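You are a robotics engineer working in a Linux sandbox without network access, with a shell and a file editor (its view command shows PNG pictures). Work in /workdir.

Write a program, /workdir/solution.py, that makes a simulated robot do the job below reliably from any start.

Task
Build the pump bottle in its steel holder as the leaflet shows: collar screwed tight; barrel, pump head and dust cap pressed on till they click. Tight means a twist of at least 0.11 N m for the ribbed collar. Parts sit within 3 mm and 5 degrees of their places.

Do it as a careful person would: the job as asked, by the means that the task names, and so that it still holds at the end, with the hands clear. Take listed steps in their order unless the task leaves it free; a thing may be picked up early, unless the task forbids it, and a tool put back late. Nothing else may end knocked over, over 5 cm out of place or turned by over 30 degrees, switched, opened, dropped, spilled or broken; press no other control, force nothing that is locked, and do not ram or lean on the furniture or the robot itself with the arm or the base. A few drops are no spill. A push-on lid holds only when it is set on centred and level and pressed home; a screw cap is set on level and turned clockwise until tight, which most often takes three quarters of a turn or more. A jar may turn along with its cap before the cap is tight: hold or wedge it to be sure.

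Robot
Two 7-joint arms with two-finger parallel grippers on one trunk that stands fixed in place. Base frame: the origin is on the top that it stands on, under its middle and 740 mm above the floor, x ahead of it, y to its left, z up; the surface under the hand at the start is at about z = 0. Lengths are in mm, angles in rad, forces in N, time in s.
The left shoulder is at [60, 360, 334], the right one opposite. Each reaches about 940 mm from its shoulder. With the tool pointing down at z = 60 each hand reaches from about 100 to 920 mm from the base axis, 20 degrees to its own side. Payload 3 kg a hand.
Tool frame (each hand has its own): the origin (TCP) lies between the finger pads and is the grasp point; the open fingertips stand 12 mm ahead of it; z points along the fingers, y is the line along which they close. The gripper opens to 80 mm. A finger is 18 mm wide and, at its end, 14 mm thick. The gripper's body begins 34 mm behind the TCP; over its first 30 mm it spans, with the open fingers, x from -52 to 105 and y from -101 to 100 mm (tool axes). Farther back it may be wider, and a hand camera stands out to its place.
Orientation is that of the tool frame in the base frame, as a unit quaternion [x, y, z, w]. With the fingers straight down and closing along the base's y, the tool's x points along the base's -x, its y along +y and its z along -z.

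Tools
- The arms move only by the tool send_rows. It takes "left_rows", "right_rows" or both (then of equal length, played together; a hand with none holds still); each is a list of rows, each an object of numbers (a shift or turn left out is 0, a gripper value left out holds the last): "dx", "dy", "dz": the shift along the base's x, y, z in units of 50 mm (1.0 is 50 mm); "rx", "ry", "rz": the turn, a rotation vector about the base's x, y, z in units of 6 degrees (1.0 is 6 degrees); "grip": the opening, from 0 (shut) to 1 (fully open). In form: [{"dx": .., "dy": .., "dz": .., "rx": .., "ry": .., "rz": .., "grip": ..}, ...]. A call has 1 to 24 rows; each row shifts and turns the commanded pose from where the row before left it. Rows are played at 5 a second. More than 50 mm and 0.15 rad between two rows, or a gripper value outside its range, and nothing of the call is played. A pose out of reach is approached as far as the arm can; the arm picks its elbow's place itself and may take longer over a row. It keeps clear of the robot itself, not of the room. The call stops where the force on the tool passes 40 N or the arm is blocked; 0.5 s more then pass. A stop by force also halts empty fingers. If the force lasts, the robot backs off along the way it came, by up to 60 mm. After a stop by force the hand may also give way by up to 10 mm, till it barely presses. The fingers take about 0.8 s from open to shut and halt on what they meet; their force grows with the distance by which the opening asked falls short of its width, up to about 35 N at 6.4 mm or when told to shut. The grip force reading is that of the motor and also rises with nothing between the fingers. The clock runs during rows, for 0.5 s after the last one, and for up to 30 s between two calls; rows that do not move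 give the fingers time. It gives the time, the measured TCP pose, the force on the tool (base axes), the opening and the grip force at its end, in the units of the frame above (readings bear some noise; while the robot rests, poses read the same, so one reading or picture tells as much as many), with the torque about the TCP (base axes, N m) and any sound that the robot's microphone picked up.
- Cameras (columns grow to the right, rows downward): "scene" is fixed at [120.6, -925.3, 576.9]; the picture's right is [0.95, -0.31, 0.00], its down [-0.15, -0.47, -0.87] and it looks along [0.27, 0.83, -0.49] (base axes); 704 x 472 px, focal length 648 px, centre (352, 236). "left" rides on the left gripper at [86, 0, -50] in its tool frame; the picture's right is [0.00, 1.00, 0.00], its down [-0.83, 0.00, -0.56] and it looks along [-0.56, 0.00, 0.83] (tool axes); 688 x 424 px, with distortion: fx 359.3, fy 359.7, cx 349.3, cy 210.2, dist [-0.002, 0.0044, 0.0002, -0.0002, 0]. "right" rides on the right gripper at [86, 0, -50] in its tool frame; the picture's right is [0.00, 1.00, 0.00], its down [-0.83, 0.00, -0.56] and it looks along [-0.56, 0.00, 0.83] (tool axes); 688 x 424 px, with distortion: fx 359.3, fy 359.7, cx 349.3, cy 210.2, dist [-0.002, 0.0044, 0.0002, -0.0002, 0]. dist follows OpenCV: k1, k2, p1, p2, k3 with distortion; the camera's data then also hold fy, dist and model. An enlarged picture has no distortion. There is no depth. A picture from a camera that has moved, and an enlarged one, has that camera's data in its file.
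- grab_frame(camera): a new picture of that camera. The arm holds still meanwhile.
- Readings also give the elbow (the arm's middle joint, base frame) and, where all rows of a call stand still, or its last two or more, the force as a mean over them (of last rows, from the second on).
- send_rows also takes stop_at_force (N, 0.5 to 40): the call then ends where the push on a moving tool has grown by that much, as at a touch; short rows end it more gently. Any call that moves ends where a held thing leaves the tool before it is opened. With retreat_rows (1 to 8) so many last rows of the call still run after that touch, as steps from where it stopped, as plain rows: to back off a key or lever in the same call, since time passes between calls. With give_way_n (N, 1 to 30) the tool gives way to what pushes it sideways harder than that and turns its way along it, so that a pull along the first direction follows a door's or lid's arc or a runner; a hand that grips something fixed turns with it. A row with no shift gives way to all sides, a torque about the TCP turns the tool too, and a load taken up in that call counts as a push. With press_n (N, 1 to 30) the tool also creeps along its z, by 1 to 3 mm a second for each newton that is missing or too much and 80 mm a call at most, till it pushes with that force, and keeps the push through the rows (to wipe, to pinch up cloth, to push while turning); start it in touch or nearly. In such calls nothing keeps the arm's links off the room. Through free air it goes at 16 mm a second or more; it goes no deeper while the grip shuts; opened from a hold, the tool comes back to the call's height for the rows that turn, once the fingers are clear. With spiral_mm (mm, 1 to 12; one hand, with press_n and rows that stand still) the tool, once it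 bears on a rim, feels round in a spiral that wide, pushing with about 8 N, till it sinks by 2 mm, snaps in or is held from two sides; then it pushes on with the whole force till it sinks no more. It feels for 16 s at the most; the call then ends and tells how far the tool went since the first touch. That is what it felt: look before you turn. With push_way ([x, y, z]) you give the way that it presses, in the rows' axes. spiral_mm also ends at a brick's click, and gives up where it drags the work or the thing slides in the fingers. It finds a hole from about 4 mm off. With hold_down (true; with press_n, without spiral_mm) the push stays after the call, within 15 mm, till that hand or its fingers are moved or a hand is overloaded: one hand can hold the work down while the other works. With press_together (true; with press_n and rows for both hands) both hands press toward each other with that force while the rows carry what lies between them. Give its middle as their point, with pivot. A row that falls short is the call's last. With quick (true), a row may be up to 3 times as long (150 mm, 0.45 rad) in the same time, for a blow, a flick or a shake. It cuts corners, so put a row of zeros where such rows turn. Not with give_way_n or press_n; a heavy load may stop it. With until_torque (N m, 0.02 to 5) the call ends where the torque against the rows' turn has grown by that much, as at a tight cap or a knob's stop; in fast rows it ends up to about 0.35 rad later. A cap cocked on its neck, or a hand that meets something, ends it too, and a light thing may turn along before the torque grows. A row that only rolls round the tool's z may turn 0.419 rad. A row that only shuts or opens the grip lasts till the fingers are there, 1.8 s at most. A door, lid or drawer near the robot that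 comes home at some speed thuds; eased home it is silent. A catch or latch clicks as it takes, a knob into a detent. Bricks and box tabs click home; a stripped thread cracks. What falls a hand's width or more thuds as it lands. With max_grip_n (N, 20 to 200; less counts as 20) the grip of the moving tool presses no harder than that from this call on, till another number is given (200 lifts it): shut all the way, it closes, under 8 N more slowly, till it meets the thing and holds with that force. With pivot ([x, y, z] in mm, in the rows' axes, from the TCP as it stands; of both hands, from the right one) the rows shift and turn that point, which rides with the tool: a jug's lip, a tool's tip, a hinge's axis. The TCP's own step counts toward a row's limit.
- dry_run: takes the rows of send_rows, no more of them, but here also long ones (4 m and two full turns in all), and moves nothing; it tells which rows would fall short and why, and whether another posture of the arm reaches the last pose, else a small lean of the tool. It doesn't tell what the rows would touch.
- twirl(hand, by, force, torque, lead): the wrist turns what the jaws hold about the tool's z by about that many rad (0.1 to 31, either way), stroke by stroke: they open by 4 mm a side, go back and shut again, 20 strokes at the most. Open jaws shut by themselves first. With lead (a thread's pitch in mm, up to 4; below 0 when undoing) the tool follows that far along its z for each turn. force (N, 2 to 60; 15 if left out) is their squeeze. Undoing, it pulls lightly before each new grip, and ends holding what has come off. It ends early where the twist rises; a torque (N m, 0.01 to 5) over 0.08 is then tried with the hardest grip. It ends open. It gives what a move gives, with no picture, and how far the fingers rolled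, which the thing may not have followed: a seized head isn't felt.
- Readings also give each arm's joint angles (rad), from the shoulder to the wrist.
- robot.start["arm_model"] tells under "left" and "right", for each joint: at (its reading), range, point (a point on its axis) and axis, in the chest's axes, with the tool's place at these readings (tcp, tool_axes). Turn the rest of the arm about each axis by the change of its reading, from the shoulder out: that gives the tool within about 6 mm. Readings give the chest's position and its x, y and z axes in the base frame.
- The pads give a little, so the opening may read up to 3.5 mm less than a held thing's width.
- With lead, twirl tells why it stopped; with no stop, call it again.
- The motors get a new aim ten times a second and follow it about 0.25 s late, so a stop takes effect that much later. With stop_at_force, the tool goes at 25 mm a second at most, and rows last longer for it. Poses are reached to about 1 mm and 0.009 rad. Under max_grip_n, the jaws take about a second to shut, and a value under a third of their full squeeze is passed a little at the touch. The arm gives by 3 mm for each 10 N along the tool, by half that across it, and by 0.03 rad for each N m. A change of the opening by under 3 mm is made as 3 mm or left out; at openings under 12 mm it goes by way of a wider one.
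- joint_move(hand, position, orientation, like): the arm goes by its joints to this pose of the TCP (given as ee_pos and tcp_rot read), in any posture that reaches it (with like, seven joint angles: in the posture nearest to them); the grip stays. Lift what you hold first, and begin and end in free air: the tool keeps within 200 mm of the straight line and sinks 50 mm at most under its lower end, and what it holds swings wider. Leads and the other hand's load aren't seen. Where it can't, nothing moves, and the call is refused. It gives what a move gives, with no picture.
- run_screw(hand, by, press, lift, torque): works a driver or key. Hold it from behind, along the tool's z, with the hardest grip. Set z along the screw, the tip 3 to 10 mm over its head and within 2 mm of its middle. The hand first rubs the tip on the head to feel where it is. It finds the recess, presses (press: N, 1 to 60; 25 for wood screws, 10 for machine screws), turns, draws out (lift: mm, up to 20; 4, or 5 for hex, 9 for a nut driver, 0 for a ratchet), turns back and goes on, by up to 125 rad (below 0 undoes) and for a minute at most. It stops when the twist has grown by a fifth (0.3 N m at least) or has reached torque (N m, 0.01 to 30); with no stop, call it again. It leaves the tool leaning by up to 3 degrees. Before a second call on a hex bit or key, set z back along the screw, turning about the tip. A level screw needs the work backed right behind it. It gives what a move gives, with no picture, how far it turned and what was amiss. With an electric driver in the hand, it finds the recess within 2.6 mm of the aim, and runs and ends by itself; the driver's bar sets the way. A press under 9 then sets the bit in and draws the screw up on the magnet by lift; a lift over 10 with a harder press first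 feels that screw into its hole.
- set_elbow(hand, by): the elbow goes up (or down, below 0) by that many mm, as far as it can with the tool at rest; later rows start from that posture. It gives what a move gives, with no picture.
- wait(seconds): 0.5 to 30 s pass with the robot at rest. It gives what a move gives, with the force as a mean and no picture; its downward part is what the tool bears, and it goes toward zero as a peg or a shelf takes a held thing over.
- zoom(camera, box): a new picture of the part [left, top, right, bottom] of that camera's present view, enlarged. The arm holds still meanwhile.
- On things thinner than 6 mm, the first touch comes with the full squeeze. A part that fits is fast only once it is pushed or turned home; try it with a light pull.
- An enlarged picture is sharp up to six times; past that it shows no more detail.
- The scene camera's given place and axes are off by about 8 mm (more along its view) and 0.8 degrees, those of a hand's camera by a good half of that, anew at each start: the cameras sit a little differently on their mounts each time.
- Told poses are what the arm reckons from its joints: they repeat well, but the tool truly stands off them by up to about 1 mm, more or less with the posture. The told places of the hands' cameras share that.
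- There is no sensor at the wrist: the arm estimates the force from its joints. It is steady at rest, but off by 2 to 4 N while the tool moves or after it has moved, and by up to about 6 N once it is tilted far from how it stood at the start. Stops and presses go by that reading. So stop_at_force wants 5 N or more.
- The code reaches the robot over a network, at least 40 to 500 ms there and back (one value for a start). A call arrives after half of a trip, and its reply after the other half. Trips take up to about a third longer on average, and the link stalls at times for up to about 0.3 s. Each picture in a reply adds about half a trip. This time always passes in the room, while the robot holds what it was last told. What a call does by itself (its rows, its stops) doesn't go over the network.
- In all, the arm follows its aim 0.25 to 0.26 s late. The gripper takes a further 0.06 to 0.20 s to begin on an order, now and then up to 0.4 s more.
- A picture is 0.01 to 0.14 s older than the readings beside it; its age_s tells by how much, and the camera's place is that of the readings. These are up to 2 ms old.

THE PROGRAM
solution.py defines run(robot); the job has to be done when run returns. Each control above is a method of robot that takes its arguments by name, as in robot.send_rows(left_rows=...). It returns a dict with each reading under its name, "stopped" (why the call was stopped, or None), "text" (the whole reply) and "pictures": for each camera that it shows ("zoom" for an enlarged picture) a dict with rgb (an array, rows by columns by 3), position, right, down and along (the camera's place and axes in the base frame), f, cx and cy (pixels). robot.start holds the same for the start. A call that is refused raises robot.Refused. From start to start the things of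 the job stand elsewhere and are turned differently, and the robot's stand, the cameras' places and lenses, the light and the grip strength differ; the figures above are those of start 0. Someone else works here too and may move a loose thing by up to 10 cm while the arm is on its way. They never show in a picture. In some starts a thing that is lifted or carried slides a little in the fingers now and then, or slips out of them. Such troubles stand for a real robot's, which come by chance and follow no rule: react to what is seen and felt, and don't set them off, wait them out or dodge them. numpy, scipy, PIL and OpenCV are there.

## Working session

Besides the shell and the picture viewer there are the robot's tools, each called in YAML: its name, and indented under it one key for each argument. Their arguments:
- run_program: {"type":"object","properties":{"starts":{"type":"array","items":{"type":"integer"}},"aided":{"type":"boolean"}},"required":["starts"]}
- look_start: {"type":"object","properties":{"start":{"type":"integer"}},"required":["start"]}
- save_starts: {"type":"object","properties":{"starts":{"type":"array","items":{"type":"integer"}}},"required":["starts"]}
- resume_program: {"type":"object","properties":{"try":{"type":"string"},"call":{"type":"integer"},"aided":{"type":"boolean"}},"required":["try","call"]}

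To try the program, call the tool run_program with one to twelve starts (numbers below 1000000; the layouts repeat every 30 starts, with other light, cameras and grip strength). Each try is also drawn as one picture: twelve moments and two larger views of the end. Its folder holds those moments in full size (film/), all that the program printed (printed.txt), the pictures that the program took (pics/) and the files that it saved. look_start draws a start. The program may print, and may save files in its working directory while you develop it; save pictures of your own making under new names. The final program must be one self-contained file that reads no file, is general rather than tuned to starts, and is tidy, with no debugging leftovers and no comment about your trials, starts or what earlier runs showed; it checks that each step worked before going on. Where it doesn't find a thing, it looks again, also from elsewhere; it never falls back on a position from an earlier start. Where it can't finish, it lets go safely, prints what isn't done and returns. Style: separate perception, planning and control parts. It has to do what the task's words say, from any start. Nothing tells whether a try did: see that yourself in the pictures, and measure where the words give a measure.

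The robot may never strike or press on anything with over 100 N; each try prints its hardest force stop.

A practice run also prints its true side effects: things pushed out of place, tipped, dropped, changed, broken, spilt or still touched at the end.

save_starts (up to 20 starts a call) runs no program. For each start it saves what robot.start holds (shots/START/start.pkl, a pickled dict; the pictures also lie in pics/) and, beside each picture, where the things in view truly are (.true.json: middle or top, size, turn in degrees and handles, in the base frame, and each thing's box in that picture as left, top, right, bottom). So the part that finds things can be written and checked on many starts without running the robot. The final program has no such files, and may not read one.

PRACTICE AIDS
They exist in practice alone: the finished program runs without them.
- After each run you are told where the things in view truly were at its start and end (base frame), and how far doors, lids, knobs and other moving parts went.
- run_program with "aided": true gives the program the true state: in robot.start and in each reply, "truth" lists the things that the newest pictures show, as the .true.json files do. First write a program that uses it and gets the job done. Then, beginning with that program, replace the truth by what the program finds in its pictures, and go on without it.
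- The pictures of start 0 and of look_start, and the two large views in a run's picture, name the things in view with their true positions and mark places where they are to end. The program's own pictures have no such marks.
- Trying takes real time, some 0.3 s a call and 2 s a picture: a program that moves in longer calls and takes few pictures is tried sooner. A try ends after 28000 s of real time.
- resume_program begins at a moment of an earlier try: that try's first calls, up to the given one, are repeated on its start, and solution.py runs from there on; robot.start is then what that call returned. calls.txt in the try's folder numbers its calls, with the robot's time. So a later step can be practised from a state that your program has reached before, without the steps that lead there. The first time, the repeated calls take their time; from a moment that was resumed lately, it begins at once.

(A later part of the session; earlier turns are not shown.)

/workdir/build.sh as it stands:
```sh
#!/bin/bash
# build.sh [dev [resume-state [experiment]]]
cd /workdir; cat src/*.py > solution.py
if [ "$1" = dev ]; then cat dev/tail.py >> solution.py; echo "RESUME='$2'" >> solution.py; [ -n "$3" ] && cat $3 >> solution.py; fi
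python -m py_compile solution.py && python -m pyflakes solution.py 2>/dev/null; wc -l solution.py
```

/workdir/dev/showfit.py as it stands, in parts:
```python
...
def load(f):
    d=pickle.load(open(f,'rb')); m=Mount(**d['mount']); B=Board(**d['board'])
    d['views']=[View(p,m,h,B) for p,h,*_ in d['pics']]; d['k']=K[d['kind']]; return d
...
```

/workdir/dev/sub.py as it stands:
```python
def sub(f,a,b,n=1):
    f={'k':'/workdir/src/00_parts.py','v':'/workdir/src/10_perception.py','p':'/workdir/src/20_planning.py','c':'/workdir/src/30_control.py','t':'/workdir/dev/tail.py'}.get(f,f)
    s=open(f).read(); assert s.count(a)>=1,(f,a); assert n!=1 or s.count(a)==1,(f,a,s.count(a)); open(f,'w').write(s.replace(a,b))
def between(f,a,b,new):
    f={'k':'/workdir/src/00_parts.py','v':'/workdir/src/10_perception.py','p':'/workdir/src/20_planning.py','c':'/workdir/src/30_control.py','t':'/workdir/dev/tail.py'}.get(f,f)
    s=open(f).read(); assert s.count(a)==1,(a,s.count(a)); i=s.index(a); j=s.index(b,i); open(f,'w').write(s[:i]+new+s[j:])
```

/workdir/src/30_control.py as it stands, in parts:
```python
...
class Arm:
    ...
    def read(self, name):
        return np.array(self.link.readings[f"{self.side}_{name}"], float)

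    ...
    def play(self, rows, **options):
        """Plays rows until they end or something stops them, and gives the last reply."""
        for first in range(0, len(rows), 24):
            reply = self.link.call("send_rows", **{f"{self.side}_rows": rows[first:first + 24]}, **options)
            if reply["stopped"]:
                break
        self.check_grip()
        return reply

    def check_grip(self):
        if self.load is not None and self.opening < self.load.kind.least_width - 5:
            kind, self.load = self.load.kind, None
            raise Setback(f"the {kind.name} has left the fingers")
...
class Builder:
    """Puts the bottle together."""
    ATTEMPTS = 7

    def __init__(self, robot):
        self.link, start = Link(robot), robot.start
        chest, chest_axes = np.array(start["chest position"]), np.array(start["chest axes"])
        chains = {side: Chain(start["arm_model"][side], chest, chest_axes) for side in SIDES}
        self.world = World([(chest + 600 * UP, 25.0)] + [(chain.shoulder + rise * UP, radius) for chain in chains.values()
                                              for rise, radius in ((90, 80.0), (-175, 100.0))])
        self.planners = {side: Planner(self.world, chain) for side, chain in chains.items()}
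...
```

```bash
cd /workdir && sed -n 1,270p src/10_perception.py
```

```text
# ======================================================================================
# Perception
# ======================================================================================

EDGE_BINS = 8
EDGE_UNIT = 120


@dataclass
class Mount:
    """What is learnt about a hand camera: its error on the mount and its colour cast."""
    shift: np.ndarray = field(default_factory=lambda: np.zeros(3))
    turn: np.ndarray = field(default_factory=lambda: np.zeros(3))
    grey: np.ndarray = field(default_factory=lambda: np.zeros(2))

    def correct(self, centre, axes):
        """The true centre and axes (rows: right, down, along) for the told ones."""
        return centre + self.shift @ axes, Rotation.from_rotvec(self.turn).as_matrix() @ axes


class View:
    """One picture with its camera. `hidden` lists convex bodies that stand in the way."""

    def __init__(self, picture, mount, hidden=(), board=None):
        self.rgb, self.mount, self.hidden = np.asarray(picture["rgb"]), mount, hidden
        self.f, self.middle = picture["f"], np.array([picture["cx"], picture["cy"]])
        if picture.get("dist") is not None:
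            cx, cy = self.middle
            lens = np.array([[self.f, 0, cx], [0, picture.get("fy", self.f), cy], [0, 0, 1]])
            plain = np.array([[self.f, 0, cx], [0, self.f, cy], [0, 0, 1]])
            maps = cv2.initUndistortRectifyMap(lens, np.asarray(picture["dist"], float), None,
                                               plain, self.rgb.shape[1::-1], cv2.CV_32FC1)
            self.rgb = cv2.remap(self.rgb, *maps, cv2.INTER_CUBIC, borderMode=cv2.BORDER_REPLICATE)
        u, _, v = np.linalg.svd([picture["right"], picture["down"], picture["along"]])
        self.told = np.asarray(picture["position"], float), u @ v
        self.board, self._edge_maps = board, {}

    @property
    def camera(self):
        return self.mount.correct(*self.told)

    def project(self, points):
        centre, axes = self.camera
        local = (points - centre) @ axes.T
        return self.f * local[..., :2] / np.maximum(local[..., 2:], 1.0) + self.middle

    def index(self, u, v):
        """Flat pixel numbers; what lies outside falls on the rim, which is never usable."""
        rows, columns = self.rgb.shape[:2]
        return (np.clip(v + 0.5, 0, rows - 1).astype(np.int32) * columns
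                + np.clip(u + 0.5, 0, columns - 1).astype(np.int32))

    def sample(self, image, points):
        """The image's values where the points show, and whether they can be seen at all."""
        pixels = self.project(points)
        at = self.index(pixels[..., 0], pixels[..., 1])
        return image.reshape((-1,) + image.shape[2:])[at], self.usable.ravel()[at]

    def behind(self, points):
        """Where the lines of sight through the points meet the level of the board."""
        centre = self.camera[0]
        return centre + (points - centre) * (centre[2] - BOARD_TOP) / np.maximum(centre[2] - points[..., 2:], 1)

    def scale(self, point):
        """Pixels per mm at a point."""
        centre, axes = self.camera
        return self.f / max((point - centre) @ axes[2], 1.0)

    @cached_property
    def usable(self):
        mask = np.zeros(self.rgb.shape[:2], np.uint8)
        mask[3:-3, 3:-3] = 1
        for corners in self.hidden:
            pixels = np.clip(self.project(corners), -2e4, 2e4).astype(np.int32)
            cv2.fillConvexPoly(mask, cv2.convexHull(pixels), 0)
        return mask.astype(bool)

    @cached_property
    def raw_tint(self):
        log = np.log(cv2.GaussianBlur(self.rgb.astype(np.float32), (0, 0), 1.2) + 2)
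        return log[..., ::2] - log[..., 1:2]

    @property
    def tint(self):
        return self.raw_tint - self.mount.grey.astype(np.float32)

    @cached_property
    def edges(self):
        """Thin edges: strength (0 to 1) and direction. Colours are weighed so that what is
        common in the picture, grain and noise, counts least."""
        log = cv2.GaussianBlur(np.log(self.rgb.astype(np.float32) + 8), (0, 0), 1.0)
        gx, gy = (cv2.Sobel(log, cv2.CV_32F, *d).reshape(-1, 3) for d in ((1, 0), (0, 1)))
        common = np.vstack([gx[::7], gy[::7]])
        common = common[np.abs(common).sum(1) > 1e-5]
        kept = common
        for _ in range(4):
            values, vectors = np.linalg.eigh(kept.T @ kept / len(kept) + 1e-6 * np.eye(3))
            whiten = (vectors / np.sqrt(values)).astype(np.float32)
            kept = common[((common @ whiten) ** 2).sum(1) < 9]
        gx, gy = gx @ whiten, gy @ whiten
        xx, yy, xy = ((a * b).sum(1).reshape(self.rgb.shape[:2])
                      for a, b in ((gx, gx), (gy, gy), (gx, gy)))
        across = 0.5 * np.arctan2(2 * xy, xx - yy)
        size = np.sqrt((xx + yy + np.hypot(xx - yy, 2 * xy)) / 2)
        dx, dy = (np.clip(40 * size * f(across), -3e4, 3e4).astype(np.int16)
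                  for f in (np.cos, np.sin))
        thin = cv2.Canny(dx, dy, 100, 140, L2gradient=True) > 0
        return thin * self.usable * size ** 2 / (size ** 2 + 20), across + np.pi / 2

    def edge_map(self, blur):
        """For each direction, how near each pixel is to an edge, less the clutter around."""
        blur = 2 ** (max(round(2 * np.log2(blur)), 0) / 2)
        if blur not in self._edge_maps:
            strength, direction = self.edges
            maps = []
            for k in range(EDGE_BINS):
                agree = np.cos(direction - k * np.pi / EDGE_BINS) ** 16
                near = cv2.GaussianBlur((strength * agree).astype(np.float32), (0, 0), blur)
                near = np.tanh(near * blur * 3.0)
                near -= 0.6 * cv2.blur(near, (int(10 * blur) | 1,) * 2)
                maps.append(np.round(near * EDGE_UNIT).astype(np.int8))
            self._edge_maps[blur] = np.stack(maps, -1).ravel()
        return self._edge_maps[blur]


class Outline:
    """Points on the rims and flanks of a part, and from which elevations each one shows."""
    ELEVATIONS = np.radians(np.arange(-90, 91, 5))

    def __init__(self, kind, per_rim, step):
        corners = np.array(kind.profile, float)
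        rims, rows = [], []
        for r, h in sorted(kind.profile, reverse=True):
            if r > 1.5 * step and all(np.hypot(r - a, h - b) > 0.4 * step for a, b in rims):
                rims.append((r, h))
                n = max(8, int(per_rim * r / kind.radius))
                rows += [(r, h, a, 2 * np.pi * r / n, 0) for a in np.arange(n) * 2 * np.pi / n]
        for (r, low), (r2, high) in zip(corners, np.roll(corners, -1, 0)):
            if r > 0 and abs(r2 - r) < 0.1 and high - low > 2:
                n = int(np.ceil((high - low) / step / 2))
                rows += [(r, low + (k + 0.5) / n * (high - low), side * np.pi / 2,
                          (high - low) / n, 1) for k in range(n) for side in (-1, 1)]
        r, h, angle, length, flank = np.array(rows).T
        cos, sin, rim = np.cos(angle), np.sin(angle), 1 - flank
        # Weights of: base, axis, toward the camera, sideways and two terms for its nearness.
        self.points = np.array([r ** 0, h, r * cos, r * sin, flank * r ** 2,
                                -flank * sin * r ** 3 / 2], np.float32)
        self.tangents = (np.array([flank, -sin * rim, cos * rim]) * length).astype(np.float32)
        self.shows = np.ones((len(self.ELEVATIONS), len(r)), np.float32)
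        solid = np.zeros((400, 400), np.uint8)
        cv2.fillPoly(solid, [np.round(corners * 4).astype(np.int32)], 1)
        solid = cv2.erode(solid, np.ones((3, 3)), borderValue=1)
        solid[0] = 0
        way = np.arange(1.0, 100, 0.7)[:, None]
        for k, e in enumerate(self.ELEVATIONS):
            column = np.clip(4 * np.hypot(r * cos + way * np.cos(e), r * sin), 0, 399).astype(int)
            row = np.clip(4 * (h + way * np.sin(e)), 0, 399).astype(int)
            self.shows[k, solid[row, column].any(0)] = 0.4 if kind.clear else 0.0
        self.centre_height = kind.height / 2

    def trace(self, view, bases, axes):
        """For each pose and point: pixel, direction of the outline, and visible length."""
        centre, turn = view.camera
        base, axis = (bases - centre) @ turn.T, axes @ turn.T
        sight = -(base + self.centre_height * axis)
        along = (sight * axis).sum(1, keepdims=True)
        off = np.linalg.norm(sight - along * axis, axis=1, keepdims=True)
        toward = (sight - along * axis) / np.maximum(off, 1e-6)
        side, reach = np.cross(axis, toward), np.maximum(off, 45.0)
        frame = np.stack([base, axis, toward, side, toward / reach, side / reach ** 2], -1)
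        frame = frame.astype(np.float32).transpose(1, 0, 2)
        (x, y, z), (tx, ty, tz) = frame @ self.points, frame[..., 1:4] @ self.tangents
        z = np.maximum(z, 1)
        x, y = x / z, y / z
        du, dv = tx - x * tz, ty - y * tz
        shows = self.shows[np.round((np.degrees(np.arctan2(along, off)) + 90) / 5).astype(int)[:, 0]]
        return (view.f * x + view.middle[0], view.f * y + view.middle[1], np.arctan2(dv, du),
                shows * np.hypot(du, dv))


class Finder:
    """Finds the pose at which one kind of part agrees best with a set of views."""

    def __init__(self, kind):
        self.kind = kind
        self.rough, self.fine = Outline(kind, 16, 4.0), Outline(kind, 56, 1.2)

    def colour_match(self, tint):
        """1 where a tint may be this part's, 0 where it is the wood's or another part's."""
        own, wood = np.array(self.kind.tint), np.array(WOOD)
        way = own - wood
        share = (tint - wood) @ way / (way @ way)
        astray = np.abs((tint - wood) @ np.array([way[1], -way[0]])) / np.linalg.norm(way)
        full = 0.4 if self.kind.clear else 0.6
        return (np.clip(2 * share / full - 1, 0, 1)
                * np.clip(2 - astray / (0.04 + 0.15 * np.linalg.norm(way) * np.abs(share)), 0, 1))

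    def edge_score(self, views, bases, axes, blur):
        """The share of the visible outline that lies within about `blur` mm of an edge."""
        outline = self.rough if blur > 1.4 else self.fine
        hit, length, whole = np.zeros((3, len(bases)))
        for view in views:
            u, v, direction, weight = outline.trace(view, bases, axes)
            at = view.index(u, v)
            bins = np.round(direction * (EDGE_BINS / np.pi)).astype(np.int32) % EDGE_BINS
            near = view.edge_map(blur * view.scale(bases.mean(0)))[at * EDGE_BINS + bins]
            whole += weight.sum(1) / len(views)
            weight = weight * view.usable.ravel()[at]
            hit += (near * weight).sum(1) / EDGE_UNIT
            length += weight.sum(1)
        return hit / np.maximum(length, whole * min(1.5, 0.4 * len(views)))

    def colour_score(self, views, bases, axes):
        heights = np.linspace(0.12, 0.8, 6)[:, None] * self.kind.height
        points = bases[:, None] + heights * axes[:, None]
        if self.kind is HOLDER:
            points = bases[:, None] + [31 * heading(angle) + HOLDER.height * UP for angle in range(0, 360, 45)]
        match, count = np.zeros((2, len(bases)))
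        for view in views:
            tint, seen = view.sample(view.raw_tint, points)
            worth = seen
            if self.kind.tint == GREY and view.board is not None:
                worth = seen * np.where(view.board.outside(view.behind(points)) < -3, 1.0, 0.2)
            match += (self.colour_match(tint - view.mount.grey) * worth).sum(1)
            count += seen.sum(1)
        return match / np.maximum(count, 3)

    def score(self, views, bases, axes, blur):
        return (self.edge_score(views, bases, axes, blur)
                * (0.3 + 0.7 * self.colour_score(views, bases, axes)))

    def refine(self, views, start, shifts, turns=(), finest=0.25, score=None):
        """Climbs from `start`. `shifts` (mm) and `turns` (changes of the axis) are the
        freedoms, each as long as its expected error."""
        score = score or self.edge_score
        half = self.kind.height / 2
        moves = np.array([np.r_[s, 0, 0, 0] for s in shifts] + [np.r_[0, 0, 0, t] for t in turns])
        sizes = np.linalg.norm(moves * np.repeat([1, max(half, self.kind.radius)], 3), axis=1)
        moves, spread = moves / sizes[:, None], sizes
        pose, random = np.r_[start.middle, start.axis], np.random.default_rng(0)
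        count = 60 * len(moves)
        while True:
            blur = max(0.45 * spread.max(), finest)
            trial = pose + (random.normal(size=(count, len(moves))) * spread) @ moves
            trial[0] = pose
            trial[:, 3:] = unit(trial[:, 3:])
            values = score(views, trial[:, :3] - half * trial[:, 3:], trial[:, 3:], blur)
            best = np.argsort(-values)[:len(moves) + 1]
            close = best[np.abs(trial[best, :3] - trial[best[0], :3]).max(1) < 1.5 * blur]
            pose = trial[close].mean(0)
            pose[3:] = unit(pose[3:])
            if spread.max() < 0.6 * finest:
                return Thing(self.kind, pose[:3] - half * pose[3:], pose[3:], float(values[best[0]]))
            spread = np.minimum(spread, 0.72 * spread.max())

    def slide(self, views, start, error):
        """Refines the place of a part whose height and axis are known."""
        return self.refine(views, start, (error * X, error * Y))

    def tumble(self, views, start, error, lean, **options):
        """Refines all of the pose."""
        first = square_to(start.axis)
        return self.refine(views, start, error * np.eye(3),
                           (lean * first, lean * np.cross(start.axis, first)), **options)

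    def search(self, views, spots, axes, levels):
        """The likeliest poses with the part resting on any of the spots along any of the axes.
        `levels` gives the lowest and the highest ground under a part at each place."""
        kind, found = self.kind, []
```

```bash
cd /workdir && sed -n 270,516p src/10_perception.py
```

```text
        def resting(views, bases, axes, blur):
            low, high = levels(bases + kind.height / 2 * axes, kind.radius)
            lowest = bases[:, 2] - kind.depth(axes)
            astray = np.maximum(np.maximum(low - lowest, lowest - high) - 1.5, 0)
            return self.score(views, bases, axes, blur) * np.exp(-(astray / 4) ** 2)

        for axis in axes:
            bases = spots + kind.depth(axis) * UP - kind.height / 2 * axis * (1, 1, 0)
            values = self.score(views, bases, np.tile(axis, (len(bases), 1)), 2.2)
            for _ in range(3):
                k = values.argmax()
                found.append(Thing(kind, bases[k], axis, values[k]))
                values[np.linalg.norm(bases - bases[k], axis=1) < 25] = -1
        distinct = []
        for thing in sorted(found, key=lambda thing: -thing.score):
            if thing.score > 0 and all(np.linalg.norm(thing.middle - other.middle) > 15
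                                       or thing.axis @ other.axis < 0.7 for other in distinct):
                distinct.append(thing)
        return [self.tumble(views, thing, 3.0, 0.2, finest=0.9, score=resting)
                for thing in distinct[:3 if len(axes) == 1 else 6]]


def match_features(views):
    """Pairs of views, with the rays (in camera axes) of the features that both show."""
    sift, features = cv2.SIFT_create(contrastThreshold=0.02, enable_precise_upscale=True), []
    for view in views:
        points, codes = sift.detectAndCompute(cv2.cvtColor(view.rgb, cv2.COLOR_RGB2GRAY),
                                              view.usable.astype(np.uint8))
        pixels = np.array([p.pt for p in points]).reshape(-1, 2)
        features.append((np.c_[(pixels - view.middle) / view.f, np.ones(len(pixels))], codes))
    pairs = []
    for i, j in combinations(range(len(views)), 2):
        if min(len(features[i][0]), len(features[j][0])) < 2:
            continue
        good = [(a.queryIdx, a.trainIdx)
                for a, b in cv2.BFMatcher().knnMatch(features[i][1], features[j][1], k=2)
                if a.distance < 0.75 * b.distance]
        if len(good) > 4:
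            first, second = np.array(good).T
            pairs.append((views[i], views[j], features[i][0][first], features[j][0][second]))
    return pairs


def triangulate(view_a, view_b, rays_a, rays_b):
    """Where matched rays come nearest to each other, and by how much they miss (mm)."""
    (centre_a, axes_a), (centre_b, axes_b) = view_a.camera, view_b.camera
    a, b, between = unit(rays_a @ axes_a), unit(rays_b @ axes_b), centre_b - centre_a
    normal = np.cross(a, b)
    area = np.maximum(np.linalg.norm(normal, axis=1), 1e-6)
    depth = (np.cross(between, b) * normal).sum(1) / area ** 2
    return centre_a + a * depth[:, None], normal @ between / area


def calibrate(mount, views):
    """Learns the camera's error on its mount by making matched rays meet, and returns the
    points where they do."""
    def sound(pairs, limit):
        kept = []
        for a, b, rays_a, rays_b in pairs:
            points, miss = triangulate(a, b, rays_a, rays_b)
            good = ((np.abs(miss) < limit) & (points[:, 2] > -30) & (points[:, 2] < 290)
                    & (np.abs(points[:, :2] - (450, -150)) < (400, 600)).all(1))
            if good.sum() > 4:
                kept.append((a, b, rays_a[good], rays_b[good]))
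        return kept

    def misses(x):
        mount.shift, mount.turn = x[:3], x[3:] / 400
        return np.concatenate([triangulate(*pair)[1] for pair in pairs] + [x / 10])

    pairs, x = match_features(views), np.r_[mount.shift, 400 * mount.turn]
    for limit in (18.0, 2.5):
        pairs = sound(pairs, limit)
        x = least_squares(misses, x, loss="cauchy", f_scale=limit / 6).x
        misses(x)
    return np.vstack([np.zeros((0, 3))] + [triangulate(*pair)[0] for pair in sound(pairs, 1.5)])


def calibrate_on(mount, views, finder, thing):
    """Learns the camera's error on its mount from an upright part on the board, which all the
    views must show at one place. Returns that part."""
    def misses(x):
        mount.shift, mount.turn = x[:3], x[3:6] / 400
        result = [(x[:6] - first) / 3]
        for view, sighting, weights in sightings:
            centre, axes = view.camera
            result.append(weights @ (axes @ (np.r_[x[6:], BOARD_TOP] - centre) - sighting))
        return np.concatenate(result)

    first = np.r_[mount.shift, 400 * mount.turn]
    for error in (5.0, 1.5):
        sightings = []
        for view in views:
            centre, axes = view.camera
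            ray, scale = unit(thing.base - centre), view.scale(thing.base)
            frame = np.array([square_to(ray), np.cross(ray, square_to(ray)), ray])
            seen = finder.refine([view], thing, error * frame * [[1], [1], [1.5]], finest=0.2)
            distance = np.linalg.norm(seen.base - centre)
            noise = 0.1 + distance / 1000 + np.array([0.15, 0.15, distance / 120]) / scale
            if seen.score > 0.15 and view.sample(view.rgb, thing.skin())[1].mean() > 0.8:
                sightings.append((view, axes @ (seen.base - centre), frame @ axes.T / noise[:, None]))
        x = least_squares(misses, np.r_[mount.shift, 400 * mount.turn, thing.base[:2]], loss="soft_l1").x
        misses(x)
        thing = Thing(thing.kind, np.r_[x[6:], BOARD_TOP])
    return finder.slide(views[-3:], thing, 0.5)


@dataclass
class Board:
    """The wooden board; `length` is the direction of its long side."""
    middle: np.ndarray
    length: np.ndarray
    half: np.ndarray

    def outside(self, points):
        """Level distance beyond the board's edge (below 0 on the board)."""
        offset = (points - self.middle)[..., :2]
        local = np.abs(np.stack([offset @ self.length[:2], offset @ np.cross(UP, self.length)[:2]], -1))
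        return (local - self.half).max(-1)

    def levels(self, points, reach, holder=None):
        """The lowest and the highest ground within `reach` of each point."""
        beyond = self.outside(points)
        low, high = (np.where(beyond < limit, BOARD_TOP, 0.0) for limit in (-reach, reach))
        if holder is not None:
            near = np.linalg.norm((points - holder.base)[..., :2], axis=-1) < HOLDER.radius + reach
            high = np.where(near, holder.base[2] + HOLDER.height, high)
        return low, high


@dataclass
class Leaflet:
    """The leaning leaflet: the middle of its lower edge, the normal of its face, its size."""
    foot: np.ndarray
    normal: np.ndarray
    half_width: float
    height: float = 270.0

    def distance(self, points):
        offset = points - self.foot
        aside = np.abs(offset @ unit(np.cross(UP, self.normal))) - self.half_width
        return np.maximum(np.maximum(offset @ self.normal, aside), points[..., 2] - self.height)


def table_grid(step):
    """Points that cover the part of the table within the arms' reach, at the board's height."""
    x, y = np.meshgrid(np.arange(70, 760, step), np.arange(-760, 440, step), indexing="ij")
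    return np.stack([x, y, np.full(x.shape, BOARD_TOP)], -1)


def learn_grey(view):
    """The colour cast of a camera, from a view that mostly shows the grey table."""
    tint, seen = view.sample(view.raw_tint, table_grid(6.0))
    tint = tint[seen]
    grey = np.median(tint, 0)
    for reach in (0.15, 0.08, 0.05, 0.03):
        cool = tint[np.linalg.norm(tint - grey, axis=1) < reach]
        grey = np.median(cool, 0) if len(cool) else grey
    return grey


def learn_grey_from_wood(views):
    """The colour cast of a camera, from views that mostly show the board."""
    grid = table_grid(4.0)
    grid = grid[views[0].board.outside(grid) < -5]
    samples = [view.sample(view.raw_tint, grid) for view in views]
    return np.median(np.vstack([tint[seen] for tint, seen in samples]), 0) - WOOD


def find_board(views, step=2.0):
    grid = table_grid(step)
    votes, count = np.zeros((2,) + grid.shape[:2])
    for view in views:
        tint, seen = view.sample(view.tint, grid)
        votes += seen & (np.linalg.norm(tint - WOOD, axis=-1) < 0.09)
        count += seen
    wood = cv2.morphologyEx((votes > 0.6 * count).astype(np.uint8), cv2.MORPH_OPEN, np.ones((7, 7)))
    found, labels, stats, _ = cv2.connectedComponentsWithStats(wood)
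    if found < 2 or stats[1:, cv2.CC_STAT_AREA].max() * step ** 2 < 200 ** 2:
        return None
    points = grid[labels == 1 + stats[1:, cv2.CC_STAT_AREA].argmax()][:, :2]
    middle, size, angle = cv2.minAreaRect(points.astype(np.float32))
    length = heading(angle if size[0] > size[1] else angle + 90)
    return Board(np.r_[middle, BOARD_TOP], length * np.sign(length[1] + 1e-9),
                 np.array([max(size), min(size)]) / 2 + step / 2)


def find_leaflet(points, board):
    """Fits a leaning plane to the raised feature points beside the board."""
    points = points[(points[:, 2] > 15) & (board.outside(points) > 0)]
    if len(points) < 30:
        return None
    a, b, c = points[np.random.default_rng(0).integers(len(points), size=(3, 300))]
    normals = unit(np.cross(b - a, c - a))
    on = np.abs(points @ normals.T - (a * normals).sum(1)) < 3
    leaning = (np.abs(normals[:, 2]) > 0.2) & (np.abs(normals[:, 2]) < 0.85)
    face = points[on[:, (on.sum(0) * leaning).argmax()]]
    if len(face) < 25 or not leaning.any():
        return None
    middle = face.mean(0)
    normal = np.linalg.svd(face - middle, full_matrices=False)[2][2]
    normal = normal * np.sign(normal[2])
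    across = unit(np.cross(UP, normal))
    slope = np.cross(normal, across)
    low, high = np.percentile((face - middle) @ across, (0.3, 99.7))
    foot = middle + across * (low + high) / 2 - slope * middle[2] / slope[2]
    return Leaflet(foot, normal, (high - low) / 2 + 55)


def possible_spots(views, board, leaflet, holder=None):
    """Spots where a part may be: all of the board, and the table where it does not look bare."""
    grid = table_grid(4.0).reshape(-1, 3)
    grid[:, 2] = board.levels(grid, 0.0, holder)[1]
    if leaflet is not None:
        grid = grid[leaflet.distance(grid + 12 * UP) > 0]
    probes = grid + 8 * UP
    odd, count = np.zeros((2, len(grid)))
    for view in views:
        tint, seen = view.sample(view.tint, probes)
        busy, _ = view.sample(cv2.blur(view.edges[0].astype(np.float32), (25, 25)), probes)
        odd += seen & ((np.linalg.norm(tint, axis=1) > 0.045) | (busy > 0.02))
        count += seen
    return grid[((odd > 0.6 * count) | (board.outside(grid) < 0)) & (count >= min(2, len(views)))]


def overlap(a, b):
    """Whether two poses claim the same room."""
    return any(one.distance(other.at(np.linspace(0.15, 0.85, 8)[:, None] * other.kind.height)).min()
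               < 0.3 * other.kind.footing for one, other in ((a, b), (b, a)))


def find_candidates(finder, views, spots, levels, known, least_colour):
    """The poses that a part may have on the spots, clear of the known parts, the likeliest first."""
    kind, found = finder.kind, []
    for thing in known:
        spots = spots[thing.distance(spots + 8 * UP) > 0]
    postures = [([UP], kind.height), ([-UP], kind.height),
                ([heading(angle) for angle in range(0, 360, 20)], kind.girth)]
    for axes, height in postures if kind in STEPS else postures[:1]:
        colour = finder.colour_score(views, spots, np.tile(height / kind.height * UP, (len(spots), 1)))
        likely = np.argsort(-colour)[:min((colour > least_colour).sum(), 1500)]
        if len(likely):
            found += finder.search(views, spots[likely], axes, levels)
    found = [thing for thing in found
             if thing.score > 0.06 and not any(overlap(thing, other) for other in known)]
    return sorted(found, key=lambda thing: -thing.score * (1.25 if thing.lean < 10 else 1.0))
```

```bash
cd /workdir && python - <<'E'
exec(open('dev/sub.py').read())
sub('c','''        self.check_grip()
        return reply

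    def check_grip(self):
        if self.load is not None and self.opening < self.load.kind.least_width - 5:
            kind, self.load''','''        self.check_grip(reply)
        return reply

    def check_grip(self, reply):
        if self.load is not None and (self.opening < self.load.kind.least_width - 5
                                      or "left the tool" in (reply["stopped"] or "")):
            kind, self.load''')
sub('c','''                    self.check_grip()
''','''                    self.check_grip(reply)
''')
sub('c','ATTEMPTS = 7','ATTEMPTS = 10')
E
./build.sh dev
```

```text
2174 solution.py
```

run_program:
  starts: [4,6,8,10,11,15,19,21]
  aided: true

```text
start 4: the program ran to its end; ended at 874 s after 521 calls; force stops 0; side effects: none; picture: runs/038_start4/film.png
truly, at the start (base frame, mm): steel bottle holder middle [316.0, -143.0, 18.0], turned 21.0 degrees; bottle foot middle [325.0, -22.0, 24.0], turned 91.0 degrees; piston middle [423.0, 104.0, 16.0], turned 167.0 degrees; pump middle [363.0, -231.0, 32.0], turned -105.0 degrees; frosted barrel middle [433.0, -123.0, 29.0], turned 42.0 degrees; ribbed collar middle [340.0, -289.0, 21.0], turned 68.0 degrees; pump head middle [471.0, -40.0, 22.0], turned 171.0 degrees; dust cap middle [442.0, -325.0, 27.0], turned -90.0 degrees; pump bottle leaflet middle [629.0, -120.0, 133.0], turned -90.0 degrees; pump kit board middle [387.0, -120.0, 12.0], turned -90.0 degrees
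truly, at the end (base frame, mm): steel bottle holder middle [318.0, -143.0, 18.0], turned 20.0 degrees; bottle foot middle [318.0, -144.0, 34.0], turned -2.0 degrees; piston middle [318.0, -144.0, 50.0], turned 73.0 degrees; pump middle [319.0, -144.0, 130.0], turned 162.0 degrees; frosted barrel middle [318.0, -144.0, 82.0], turned 109.0 degrees; ribbed collar middle [318.0, -144.0, 127.0], turned 156.0 degrees; pump head middle [319.0, -142.0, 149.0], turned 172.0 degrees; dust cap middle [318.0, -144.0, 151.0], turned -90.0 degrees
Setback: the barrel has moved.
The bottle is built.
end call 521 clock 874.2 real 1062 think 146 rss 344

start 6: the program ran to its end; ended at 698 s after 536 calls; force stops 0; side effects: none; picture: runs/038_start6/film.png
truly, at the start (base frame, mm): steel bottle holder middle [216.0, -156.0, 18.0], turned -46.0 degrees; bottle foot middle [181.0, -40.0, 24.0], turned 28.0 degrees; piston middle [171.0, 149.0, 16.0], turned -53.0 degrees; pump middle [207.0, -308.0, 32.0], turned -175.0 degrees; frosted barrel middle [311.0, -21.0, 29.0], turned -163.0 degrees; ribbed collar middle [281.0, -299.0, 21.0], turned -167.0 degrees; pump head middle [352.0, -119.0, 22.0], turned -126.0 degrees; dust cap middle [380.0, -310.0, 27.0], turned -21.0 degrees; pump bottle leaflet middle [529.0, -120.0, 133.0], turned -90.0 degrees; pump kit board middle [287.0, -120.0, 12.0], turned -90.0 degrees
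truly, at the end (base frame, mm): steel bottle holder middle [217.0, -158.0, 18.0], turned -47.0 degrees; bottle foot middle [217.0, -158.0, 34.0], turned 170.0 degrees; piston middle [218.0, -158.0, 50.0], turned 89.0 degrees; pump middle [218.0, -158.0, 130.0], turned -37.0 degrees; frosted barrel middle [217.0, -158.0, 82.0], turned -170.0 degrees; ribbed collar middle [217.0, -158.0, 127.0], turned 153.0 degrees; pump head middle [217.0, -157.0, 149.0], turned -126.0 degrees; dust cap middle [217.0, -158.0, 151.0], turned -21.0 degrees
Not done: the collar is screwed down, but its twist could not be measured.
end call 536 clock 698.2 real 919 think 139 rss 346

start 8: the program ran to its end; ended at 855 s after 629 calls; force stops 0; side effects: none; picture: runs/038_start8/film.png
truly, at the start (base frame, mm): steel bottle holder middle [316.0, -58.0, 18.0], turned 10.0 degrees; bottle foot middle [307.0, -158.0, 24.0], turned 44.0 degrees; piston middle [462.0, 154.0, 16.0], turned -121.0 degrees; pump middle [379.0, -219.0, 32.0], turned 162.0 degrees; frosted barrel middle [428.0, 5.0, 29.0], turned 116.0 degrees; ribbed collar middle [325.0, -256.0, 21.0], turned 89.0 degrees; pump head middle [439.0, -54.0, 22.0], turned 149.0 degrees; dust cap middle [475.0, -270.0, 27.0], turned -133.0 degrees; pump bottle leaflet middle [633.0, -66.0, 133.0], turned -90.0 degrees; pump kit board middle [387.0, -70.0, 12.0], turned -90.0 degrees
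truly, at the end (base frame, mm): steel bottle holder middle [317.0, -59.0, 18.0], turned 9.0 degrees; bottle foot middle [318.0, -59.0, 34.0], turned -42.0 degrees; piston middle [317.0, -59.0, 50.0], turned 165.0 degrees; pump middle [317.0, -59.0, 130.0], turned 62.0 degrees; frosted barrel middle [318.0, -59.0, 82.0], turned 170.0 degrees; ribbed collar middle [318.0, -59.0, 127.0], turned -178.0 degrees; pump head middle [318.0, -58.0, 149.0], turned 149.0 degrees; dust cap middle [318.0, -59.0, 151.0], turned -141.0 degrees
Setback: the piston has left the fingers.
Setback: the piston has left the fingers.
Setback: the pump has moved.
The bottle is built.
end call 629 clock 854.9 real 1072 think 187 rss 359

start 10: the program ran to its end; ended at 668 s after 491 calls; force stops 0; side effects: none; picture: runs/038_start10/film.png
truly, at the start (base frame, mm): steel bottle holder middle [267.0, -81.0, 18.0], turned -175.0 degrees; bottle foot middle [207.0, 67.0, 24.0], turned -31.0 degrees; piston middle [174.0, -72.0, 16.0], turned 93.0 degrees; pump middle [216.0, -266.0, 32.0], turned -23.0 degrees; frosted barrel middle [383.0, -3.0, 29.0], turned 7.0 degrees; ribbed collar middle [278.0, -294.0, 21.0], turned 77.0 degrees; pump head middle [371.0, -218.0, 22.0], turned -64.0 degrees; dust cap middle [250.0, -197.0, 27.0], turned -178.0 degrees; pump bottle leaflet middle [529.0, -120.0, 133.0], turned -90.0 degrees; pump kit board middle [287.0, -120.0, 12.0], turned -90.0 degrees
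truly, at the end (base frame, mm): steel bottle holder middle [271.0, -88.0, 18.0], turned 176.0 degrees; bottle foot middle [271.0, -89.0, 34.0], turned -124.0 degrees; piston middle [270.0, -89.0, 50.0], turned -2.0 degrees; pump middle [271.0, -89.0, 130.0], turned -118.0 degrees; frosted barrel middle [271.0, -89.0, 82.0], turned 78.0 degrees; ribbed collar middle [271.0, -89.0, 127.0], turned 162.0 degrees; pump head middle [270.0, -90.0, 149.0], turned -64.0 degrees; dust cap middle [271.0, -89.0, 151.0], turned -178.0 degrees
The bottle is built.
end call 491 clock 667.7 real 885 think 137 rss 355

start 11: the program ran to its end; ended at 907 s after 649 calls; force stops 0; side effects: none; picture: runs/038_start11/film.png
truly, at the start (base frame, mm): steel bottle holder middle [283.0, -242.0, 18.0], turned -164.0 degrees; bottle foot middle [324.0, -49.0, 24.0], turned -91.0 degrees; piston middle [204.0, -140.0, 16.0], turned 166.0 degrees; pump middle [327.0, -118.0, 32.0], turned -89.0 degrees; frosted barrel middle [403.0, -203.0, 29.0], turned -10.0 degrees; ribbed collar middle [243.0, -423.0, 21.0], turned -55.0 degrees; pump head middle [447.0, -251.0, 22.0], turned -83.0 degrees; dust cap middle [415.0, -417.0, 27.0], turned -37.0 degrees; pump bottle leaflet middle [579.0, -220.0, 133.0], turned -90.0 degrees; pump kit board middle [337.0, -220.0, 12.0], turned -90.0 degrees
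truly, at the end (base frame, mm): steel bottle holder middle [284.0, -246.0, 18.0], turned -177.0 degrees; bottle foot middle [284.0, -247.0, 34.0], turned -179.0 degrees; piston middle [283.0, -246.0, 50.0], turned 74.0 degrees; pump middle [284.0, -247.0, 130.0], turned 179.0 degrees; frosted barrel middle [284.0, -247.0, 82.0], turned 179.0 degrees; ribbed collar middle [284.0, -247.0, 127.0], turned 61.0 degrees; pump head middle [282.0, -248.0, 150.0], turned -84.0 degrees; dust cap middle [284.0, -247.0, 151.0], turned -38.0 degrees
Setback: the barrel has moved.
The bottle is built.
end call 645 clock 906.9 real 1149 think 178 rss 344

start 15: the program ran to its end; ended at 1108 s after 766 calls; force stops 0; side effects: none; picture: runs/038_start15/film.png
truly, at the start (base frame, mm): steel bottle holder middle [316.0, -230.0, 18.0], turned 113.0 degrees; bottle foot middle [281.0, -87.0, 24.0], turned 34.0 degrees; piston middle [326.0, -3.0, 16.0], turned -77.0 degrees; pump middle [294.0, -145.0, 32.0], turned -6.0 degrees; frosted barrel middle [479.0, -294.0, 29.0], turned -113.0 degrees; ribbed collar middle [292.0, -451.0, 21.0], turned 87.0 degrees; pump head middle [474.0, -424.0, 22.0], turned -114.0 degrees; dust cap middle [442.0, -475.0, 27.0], turned -90.0 degrees; pump kit board middle [387.0, -270.0, 12.0], turned -90.0 degrees; pump bottle leaflet middle [634.0, -263.0, 133.0], turned -89.0 degrees
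truly, at the end (base frame, mm): steel bottle holder middle [317.0, -231.0, 18.0], turned 112.0 degrees; bottle foot middle [317.0, -232.0, 34.0], turned -54.0 degrees; piston middle [317.0, -231.0, 50.0], turned 179.0 degrees; frosted barrel middle [317.0, -232.0, 82.0], turned 13.0 degrees; ribbed collar middle [317.0, -232.0, 127.0], turned 170.0 degrees; pump head middle [316.0, -232.0, 150.0], turned -113.0 degrees; dust cap middle [317.0, -232.0, 151.0], turned -57.0 degrees
Setback: the piston has left the fingers.
Setback: the cap has left the fingers.
The bottle is built.
end call 766 clock 1107.7 real 1202 think 199 rss 359

start 19: the program ran to its end; ended at 625 s after 466 calls; force stops 0; side effects: none; picture: runs/038_start19/film.png
truly, at the start (base frame, mm): steel bottle holder middle [288.0, -188.0, 18.0], turned 142.0 degrees; bottle foot middle [294.0, 20.0, 24.0], turned -144.0 degrees; piston middle [434.0, 145.0, 16.0], turned -15.0 degrees; pump middle [352.0, -48.0, 32.0], turned 50.0 degrees; frosted barrel middle [478.0, -184.0, 29.0], turned 147.0 degrees; ribbed collar middle [333.0, -289.0, 21.0], turned -147.0 degrees; pump head middle [386.0, 15.0, 22.0], turned 42.0 degrees; dust cap middle [439.0, -312.0, 27.0], turned 14.0 degrees; pump bottle leaflet middle [629.0, -120.0, 133.0], turned -90.0 degrees; pump kit board middle [387.0, -120.0, 12.0], turned -90.0 degrees
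truly, at the end (base frame, mm): steel bottle holder middle [288.0, -190.0, 18.0], turned 141.0 degrees; bottle foot middle [288.0, -190.0, 34.0], turned 132.0 degrees; piston middle [287.0, -190.0, 50.0], turned -100.0 degrees; pump middle [288.0, -190.0, 130.0], turned -32.0 degrees; frosted barrel middle [288.0, -190.0, 82.0], turned -36.0 degrees; ribbed collar middle [288.0, -190.0, 127.0], turned -53.0 degrees; pump head middle [289.0, -192.0, 149.0], turned 42.0 degrees; dust cap middle [288.0, -190.0, 151.0], turned 14.0 degrees
The bottle is built.
end call 466 clock 624.8 real 813 think 125 rss 345

start 21: the program ran to its end; ended at 714 s after 503 calls; force stops 0; side effects: none; picture: runs/038_start21/film.png
truly, at the start (base frame, mm): steel bottle holder middle [234.0, -117.0, 18.0], turned 93.0 degrees; bottle foot middle [236.0, -18.0, 24.0], turned -59.0 degrees; piston middle [230.0, 43.0, 16.0], turned 89.0 degrees; pump middle [303.0, -166.0, 32.0], turned 14.0 degrees; frosted barrel middle [335.0, -21.0, 29.0], turned 180.0 degrees; ribbed collar middle [322.0, -354.0, 21.0], turned -14.0 degrees; pump head middle [422.0, -310.0, 22.0], turned 21.0 degrees; dust cap middle [278.0, -218.0, 27.0], turned -178.0 degrees; pump bottle leaflet middle [579.0, -170.0, 133.0], turned -90.0 degrees; pump kit board middle [337.0, -170.0, 12.0], turned -90.0 degrees
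truly, at the end (base frame, mm): steel bottle holder middle [235.0, -118.0, 18.0], turned 92.0 degrees; bottle foot middle [235.0, -119.0, 34.0], turned -146.0 degrees; piston middle [235.0, -119.0, 50.0], turned 4.0 degrees; pump middle [235.0, -119.0, 130.0], turned -71.0 degrees; frosted barrel middle [235.0, -119.0, 82.0], turned -33.0 degrees; ribbed collar middle [235.0, -119.0, 127.0], turned 80.0 degrees; pump head middle [236.0, -121.0, 150.0], turned 14.0 degrees; dust cap middle [235.0, -119.0, 151.0], turned -178.0 degrees
The bottle is built.
end call 503 clock 713.5 real 934 think 136 rss 348
```

```bash
cd /workdir && grep -n '^--\|Setback\|!!' runs/038_start6/out.txt; ls runs/038_start6/*.pkl | grep state; grep -n 'stroke\|twist' runs/038_start6/out.txt | head -40; cat dev/lg.sh
```

```text
2:-- foot call 37 clock 61.9 real 107
10:-- piston call 74 clock 103.3 real 146
21:-- barrel call 185 clock 252.6 real 280
34:-- pump call 267 clock 354.4 real 409
42:-- collar call 319 clock 411.3 real 466
56:-- head call 425 clock 565.5 real 740
67:-- cap call 484 clock 631.6 real 851
runs/038_start6/state_barrel_185.pkl
runs/038_start6/state_cap_484.pkl
runs/038_start6/state_collar_319.pkl
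runs/038_start6/state_foot_37.pkl
runs/038_start6/state_head_425.pkl
runs/038_start6/state_piston_74.pkl
runs/038_start6/state_pump_267.pkl
runs/038_start6/state_tighten_397.pkl
48:    367 stroke -279.8264098212078 [ 216.1 -160.   134.4] [-1.7  2.2 24.1]
49:    378 stroke -279.9387847460873 [ 216.5 -160.3  132.3] [-0.8  1.7 22. ]
50:    388 stroke -70.23480543270489 [ 216.5 -160.4  132.8] [ 0.2  3.8 25.1]
52:    410 stroke -129.61475435390867 [ 216.2 -160.9  132.3] [-3.3  4.3 29.5]
77:Not done: the collar is screwed down, but its twist could not be measured.
#!/bin/bash
# lg.sh run from to [width]
awk -v a=$2 -v b=$3 '$1>=a && $1<=b' /workdir/runs/$1/log.txt | sed 's/left hand would fall short//; s/right hand would fall short//; s/(1 is at the shoulder)//; s/another posture of the arm reaches.*/AP/; s/no clear posture reaches.*/NC/; s/the arm would meet the/X/; s/send_rows/sr/; s/stop_at_force/F/; s/the force on the tool changed/touch/' | awk '{$2="";$3="";print}' | cut -c1-${4:-170}
```

```bash
cd /workdir && for s in 10 11; do echo == $s; grep -n '^--\|Setback\|!!\|stroke\|gap' runs/038_start$s/out.txt | cut -c1-150; grep 'twist' runs/038_start$s/out.txt | tail -5;  grep -c 'twist' runs/038_start$s/out.txt; done
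```

```text
== 10
2:-- foot call 35 clock 57.4 real 98
7:    64 gap 5.90038855483974 [-0.06  0.17  5.9 ]
8:    66 gap after spiral -0.09917879976664778 [ 0.27 -0.38 -0.1 ]
11:-- piston call 75 clock 107.6 real 145
16:    103 gap 0.200885139618741 [ 0.21 -0.36  0.2 ]
19:-- barrel call 111 clock 146.4 real 185
28:    192 gap -0.10026899356925867 [ 0.75 -0.4  -0.1 ]
29:    205 press gap 5.099999999999994
34:-- pump call 215 clock 285.4 real 345
39:    251 gap 0.5991138241538465 [-0.05 -0.94  0.6 ]
42:-- collar call 259 clock 335.4 real 390
47:    291 gap 0.20308294300187413 [-0.26 -0.46  0.2 ]
48:    310 stroke -280.01076863140264 [270.4 -89.6 129.6] [ 0.4  4.6 24. ]
49:    321 stroke -279.7894875633214 [271.1 -88.4 126.9] [ 4.4  3.9 22.6]
50:    331 stroke -70.19974380527594 [270.7 -88.7 132.6] [ 1.7  4.3 21.8]
58:-- head call 387 clock 537.7 real 728
63:    415 gap -0.49825612770510475 [ 0.43 -0.31 -0.5 ]
64:    424 press gap 5.0
69:-- cap call 434 clock 593.4 real 806
74:    463 gap 0.0006363665385435979 [ 0.14 -0.45  0.  ]
75:    472 press gap 1.0999999999999943
    366 twist [0.18 0.12] [ 1.7  1.  -0.3] [-5.1 -1.4  2. ]
    367 twist [0.22 0.13] [ 2.7  1.  -0.4] [-4.2 -2.5  1.8]
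    368 twist [0.19 0.17] [3.  3.4 1.2] [-4.7 -3.5  1.5]
    369 twist [0.38 0.46] [ 2.1  1.3 -0.7] [-5.5 -2.6  2.1]
4
== 11
2:-- foot call 38 clock 59.5 real 103
7:    67 gap 2.599190141317319 [-0.06 -0.33  2.6 ]
8:    69 gap after spiral 2.1991564928051055 [-0.28 -3.15  2.2 ]
11:-- piston call 77 clock 119.7 real 180
16:    109 gap 0.3000604572118206 [-0.36  0.15  0.3 ]
19:-- barrel call 117 clock 160.4 real 221
22:Setback: the barrel has moved.
25:-- barrel call 158 clock 219.4 real 281
32:    212 gap 0.7003121883609538 [ 0.17 -0.39  0.7 ]
33:    226 press gap 5.0
38:-- pump call 236 clock 315.4 real 389
43:    268 gap -0.0006803382906923616 [ 0.58 -0.56 -0.  ]
46:-- collar call 276 clock 358.4 real 432
54:    348 gap 8.303631721445996 [-0.07 -0.49  8.3 ]
55:    350 gap after spiral 0.40223595134054335 [ 0.33 -0.32  0.4 ]
56:    366 stroke -280.02131609822317 [ 282.5 -249.4  134.2] [-2.2  2.7 23.5]
57:    377 stroke -279.9096929691598 [ 282.8 -249.8  131.7] [-1.4  4.4 24.1]
58:    387 stroke -70.06899093261706 [ 284.2 -250.   132.3] [ 0.1  3.6 28. ]
63:-- head call 460 clock 659.2 real 897
68:    501 gap -0.6994680746863082 [ 0.56 -0.37 -0.7 ]
69:    511 press gap 5.199999999999989
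74:-- cap call 521 clock 726.1 real 993
82:    619 gap -0.597253627849085 [ 0.31 -1.25 -0.6 ]
83:    628 press gap 1.1999999999999886
    442 twist [0.23 0.35] [ 1.4  3.  -0.2] [ 0.9 -0.5  1. ]
1
```

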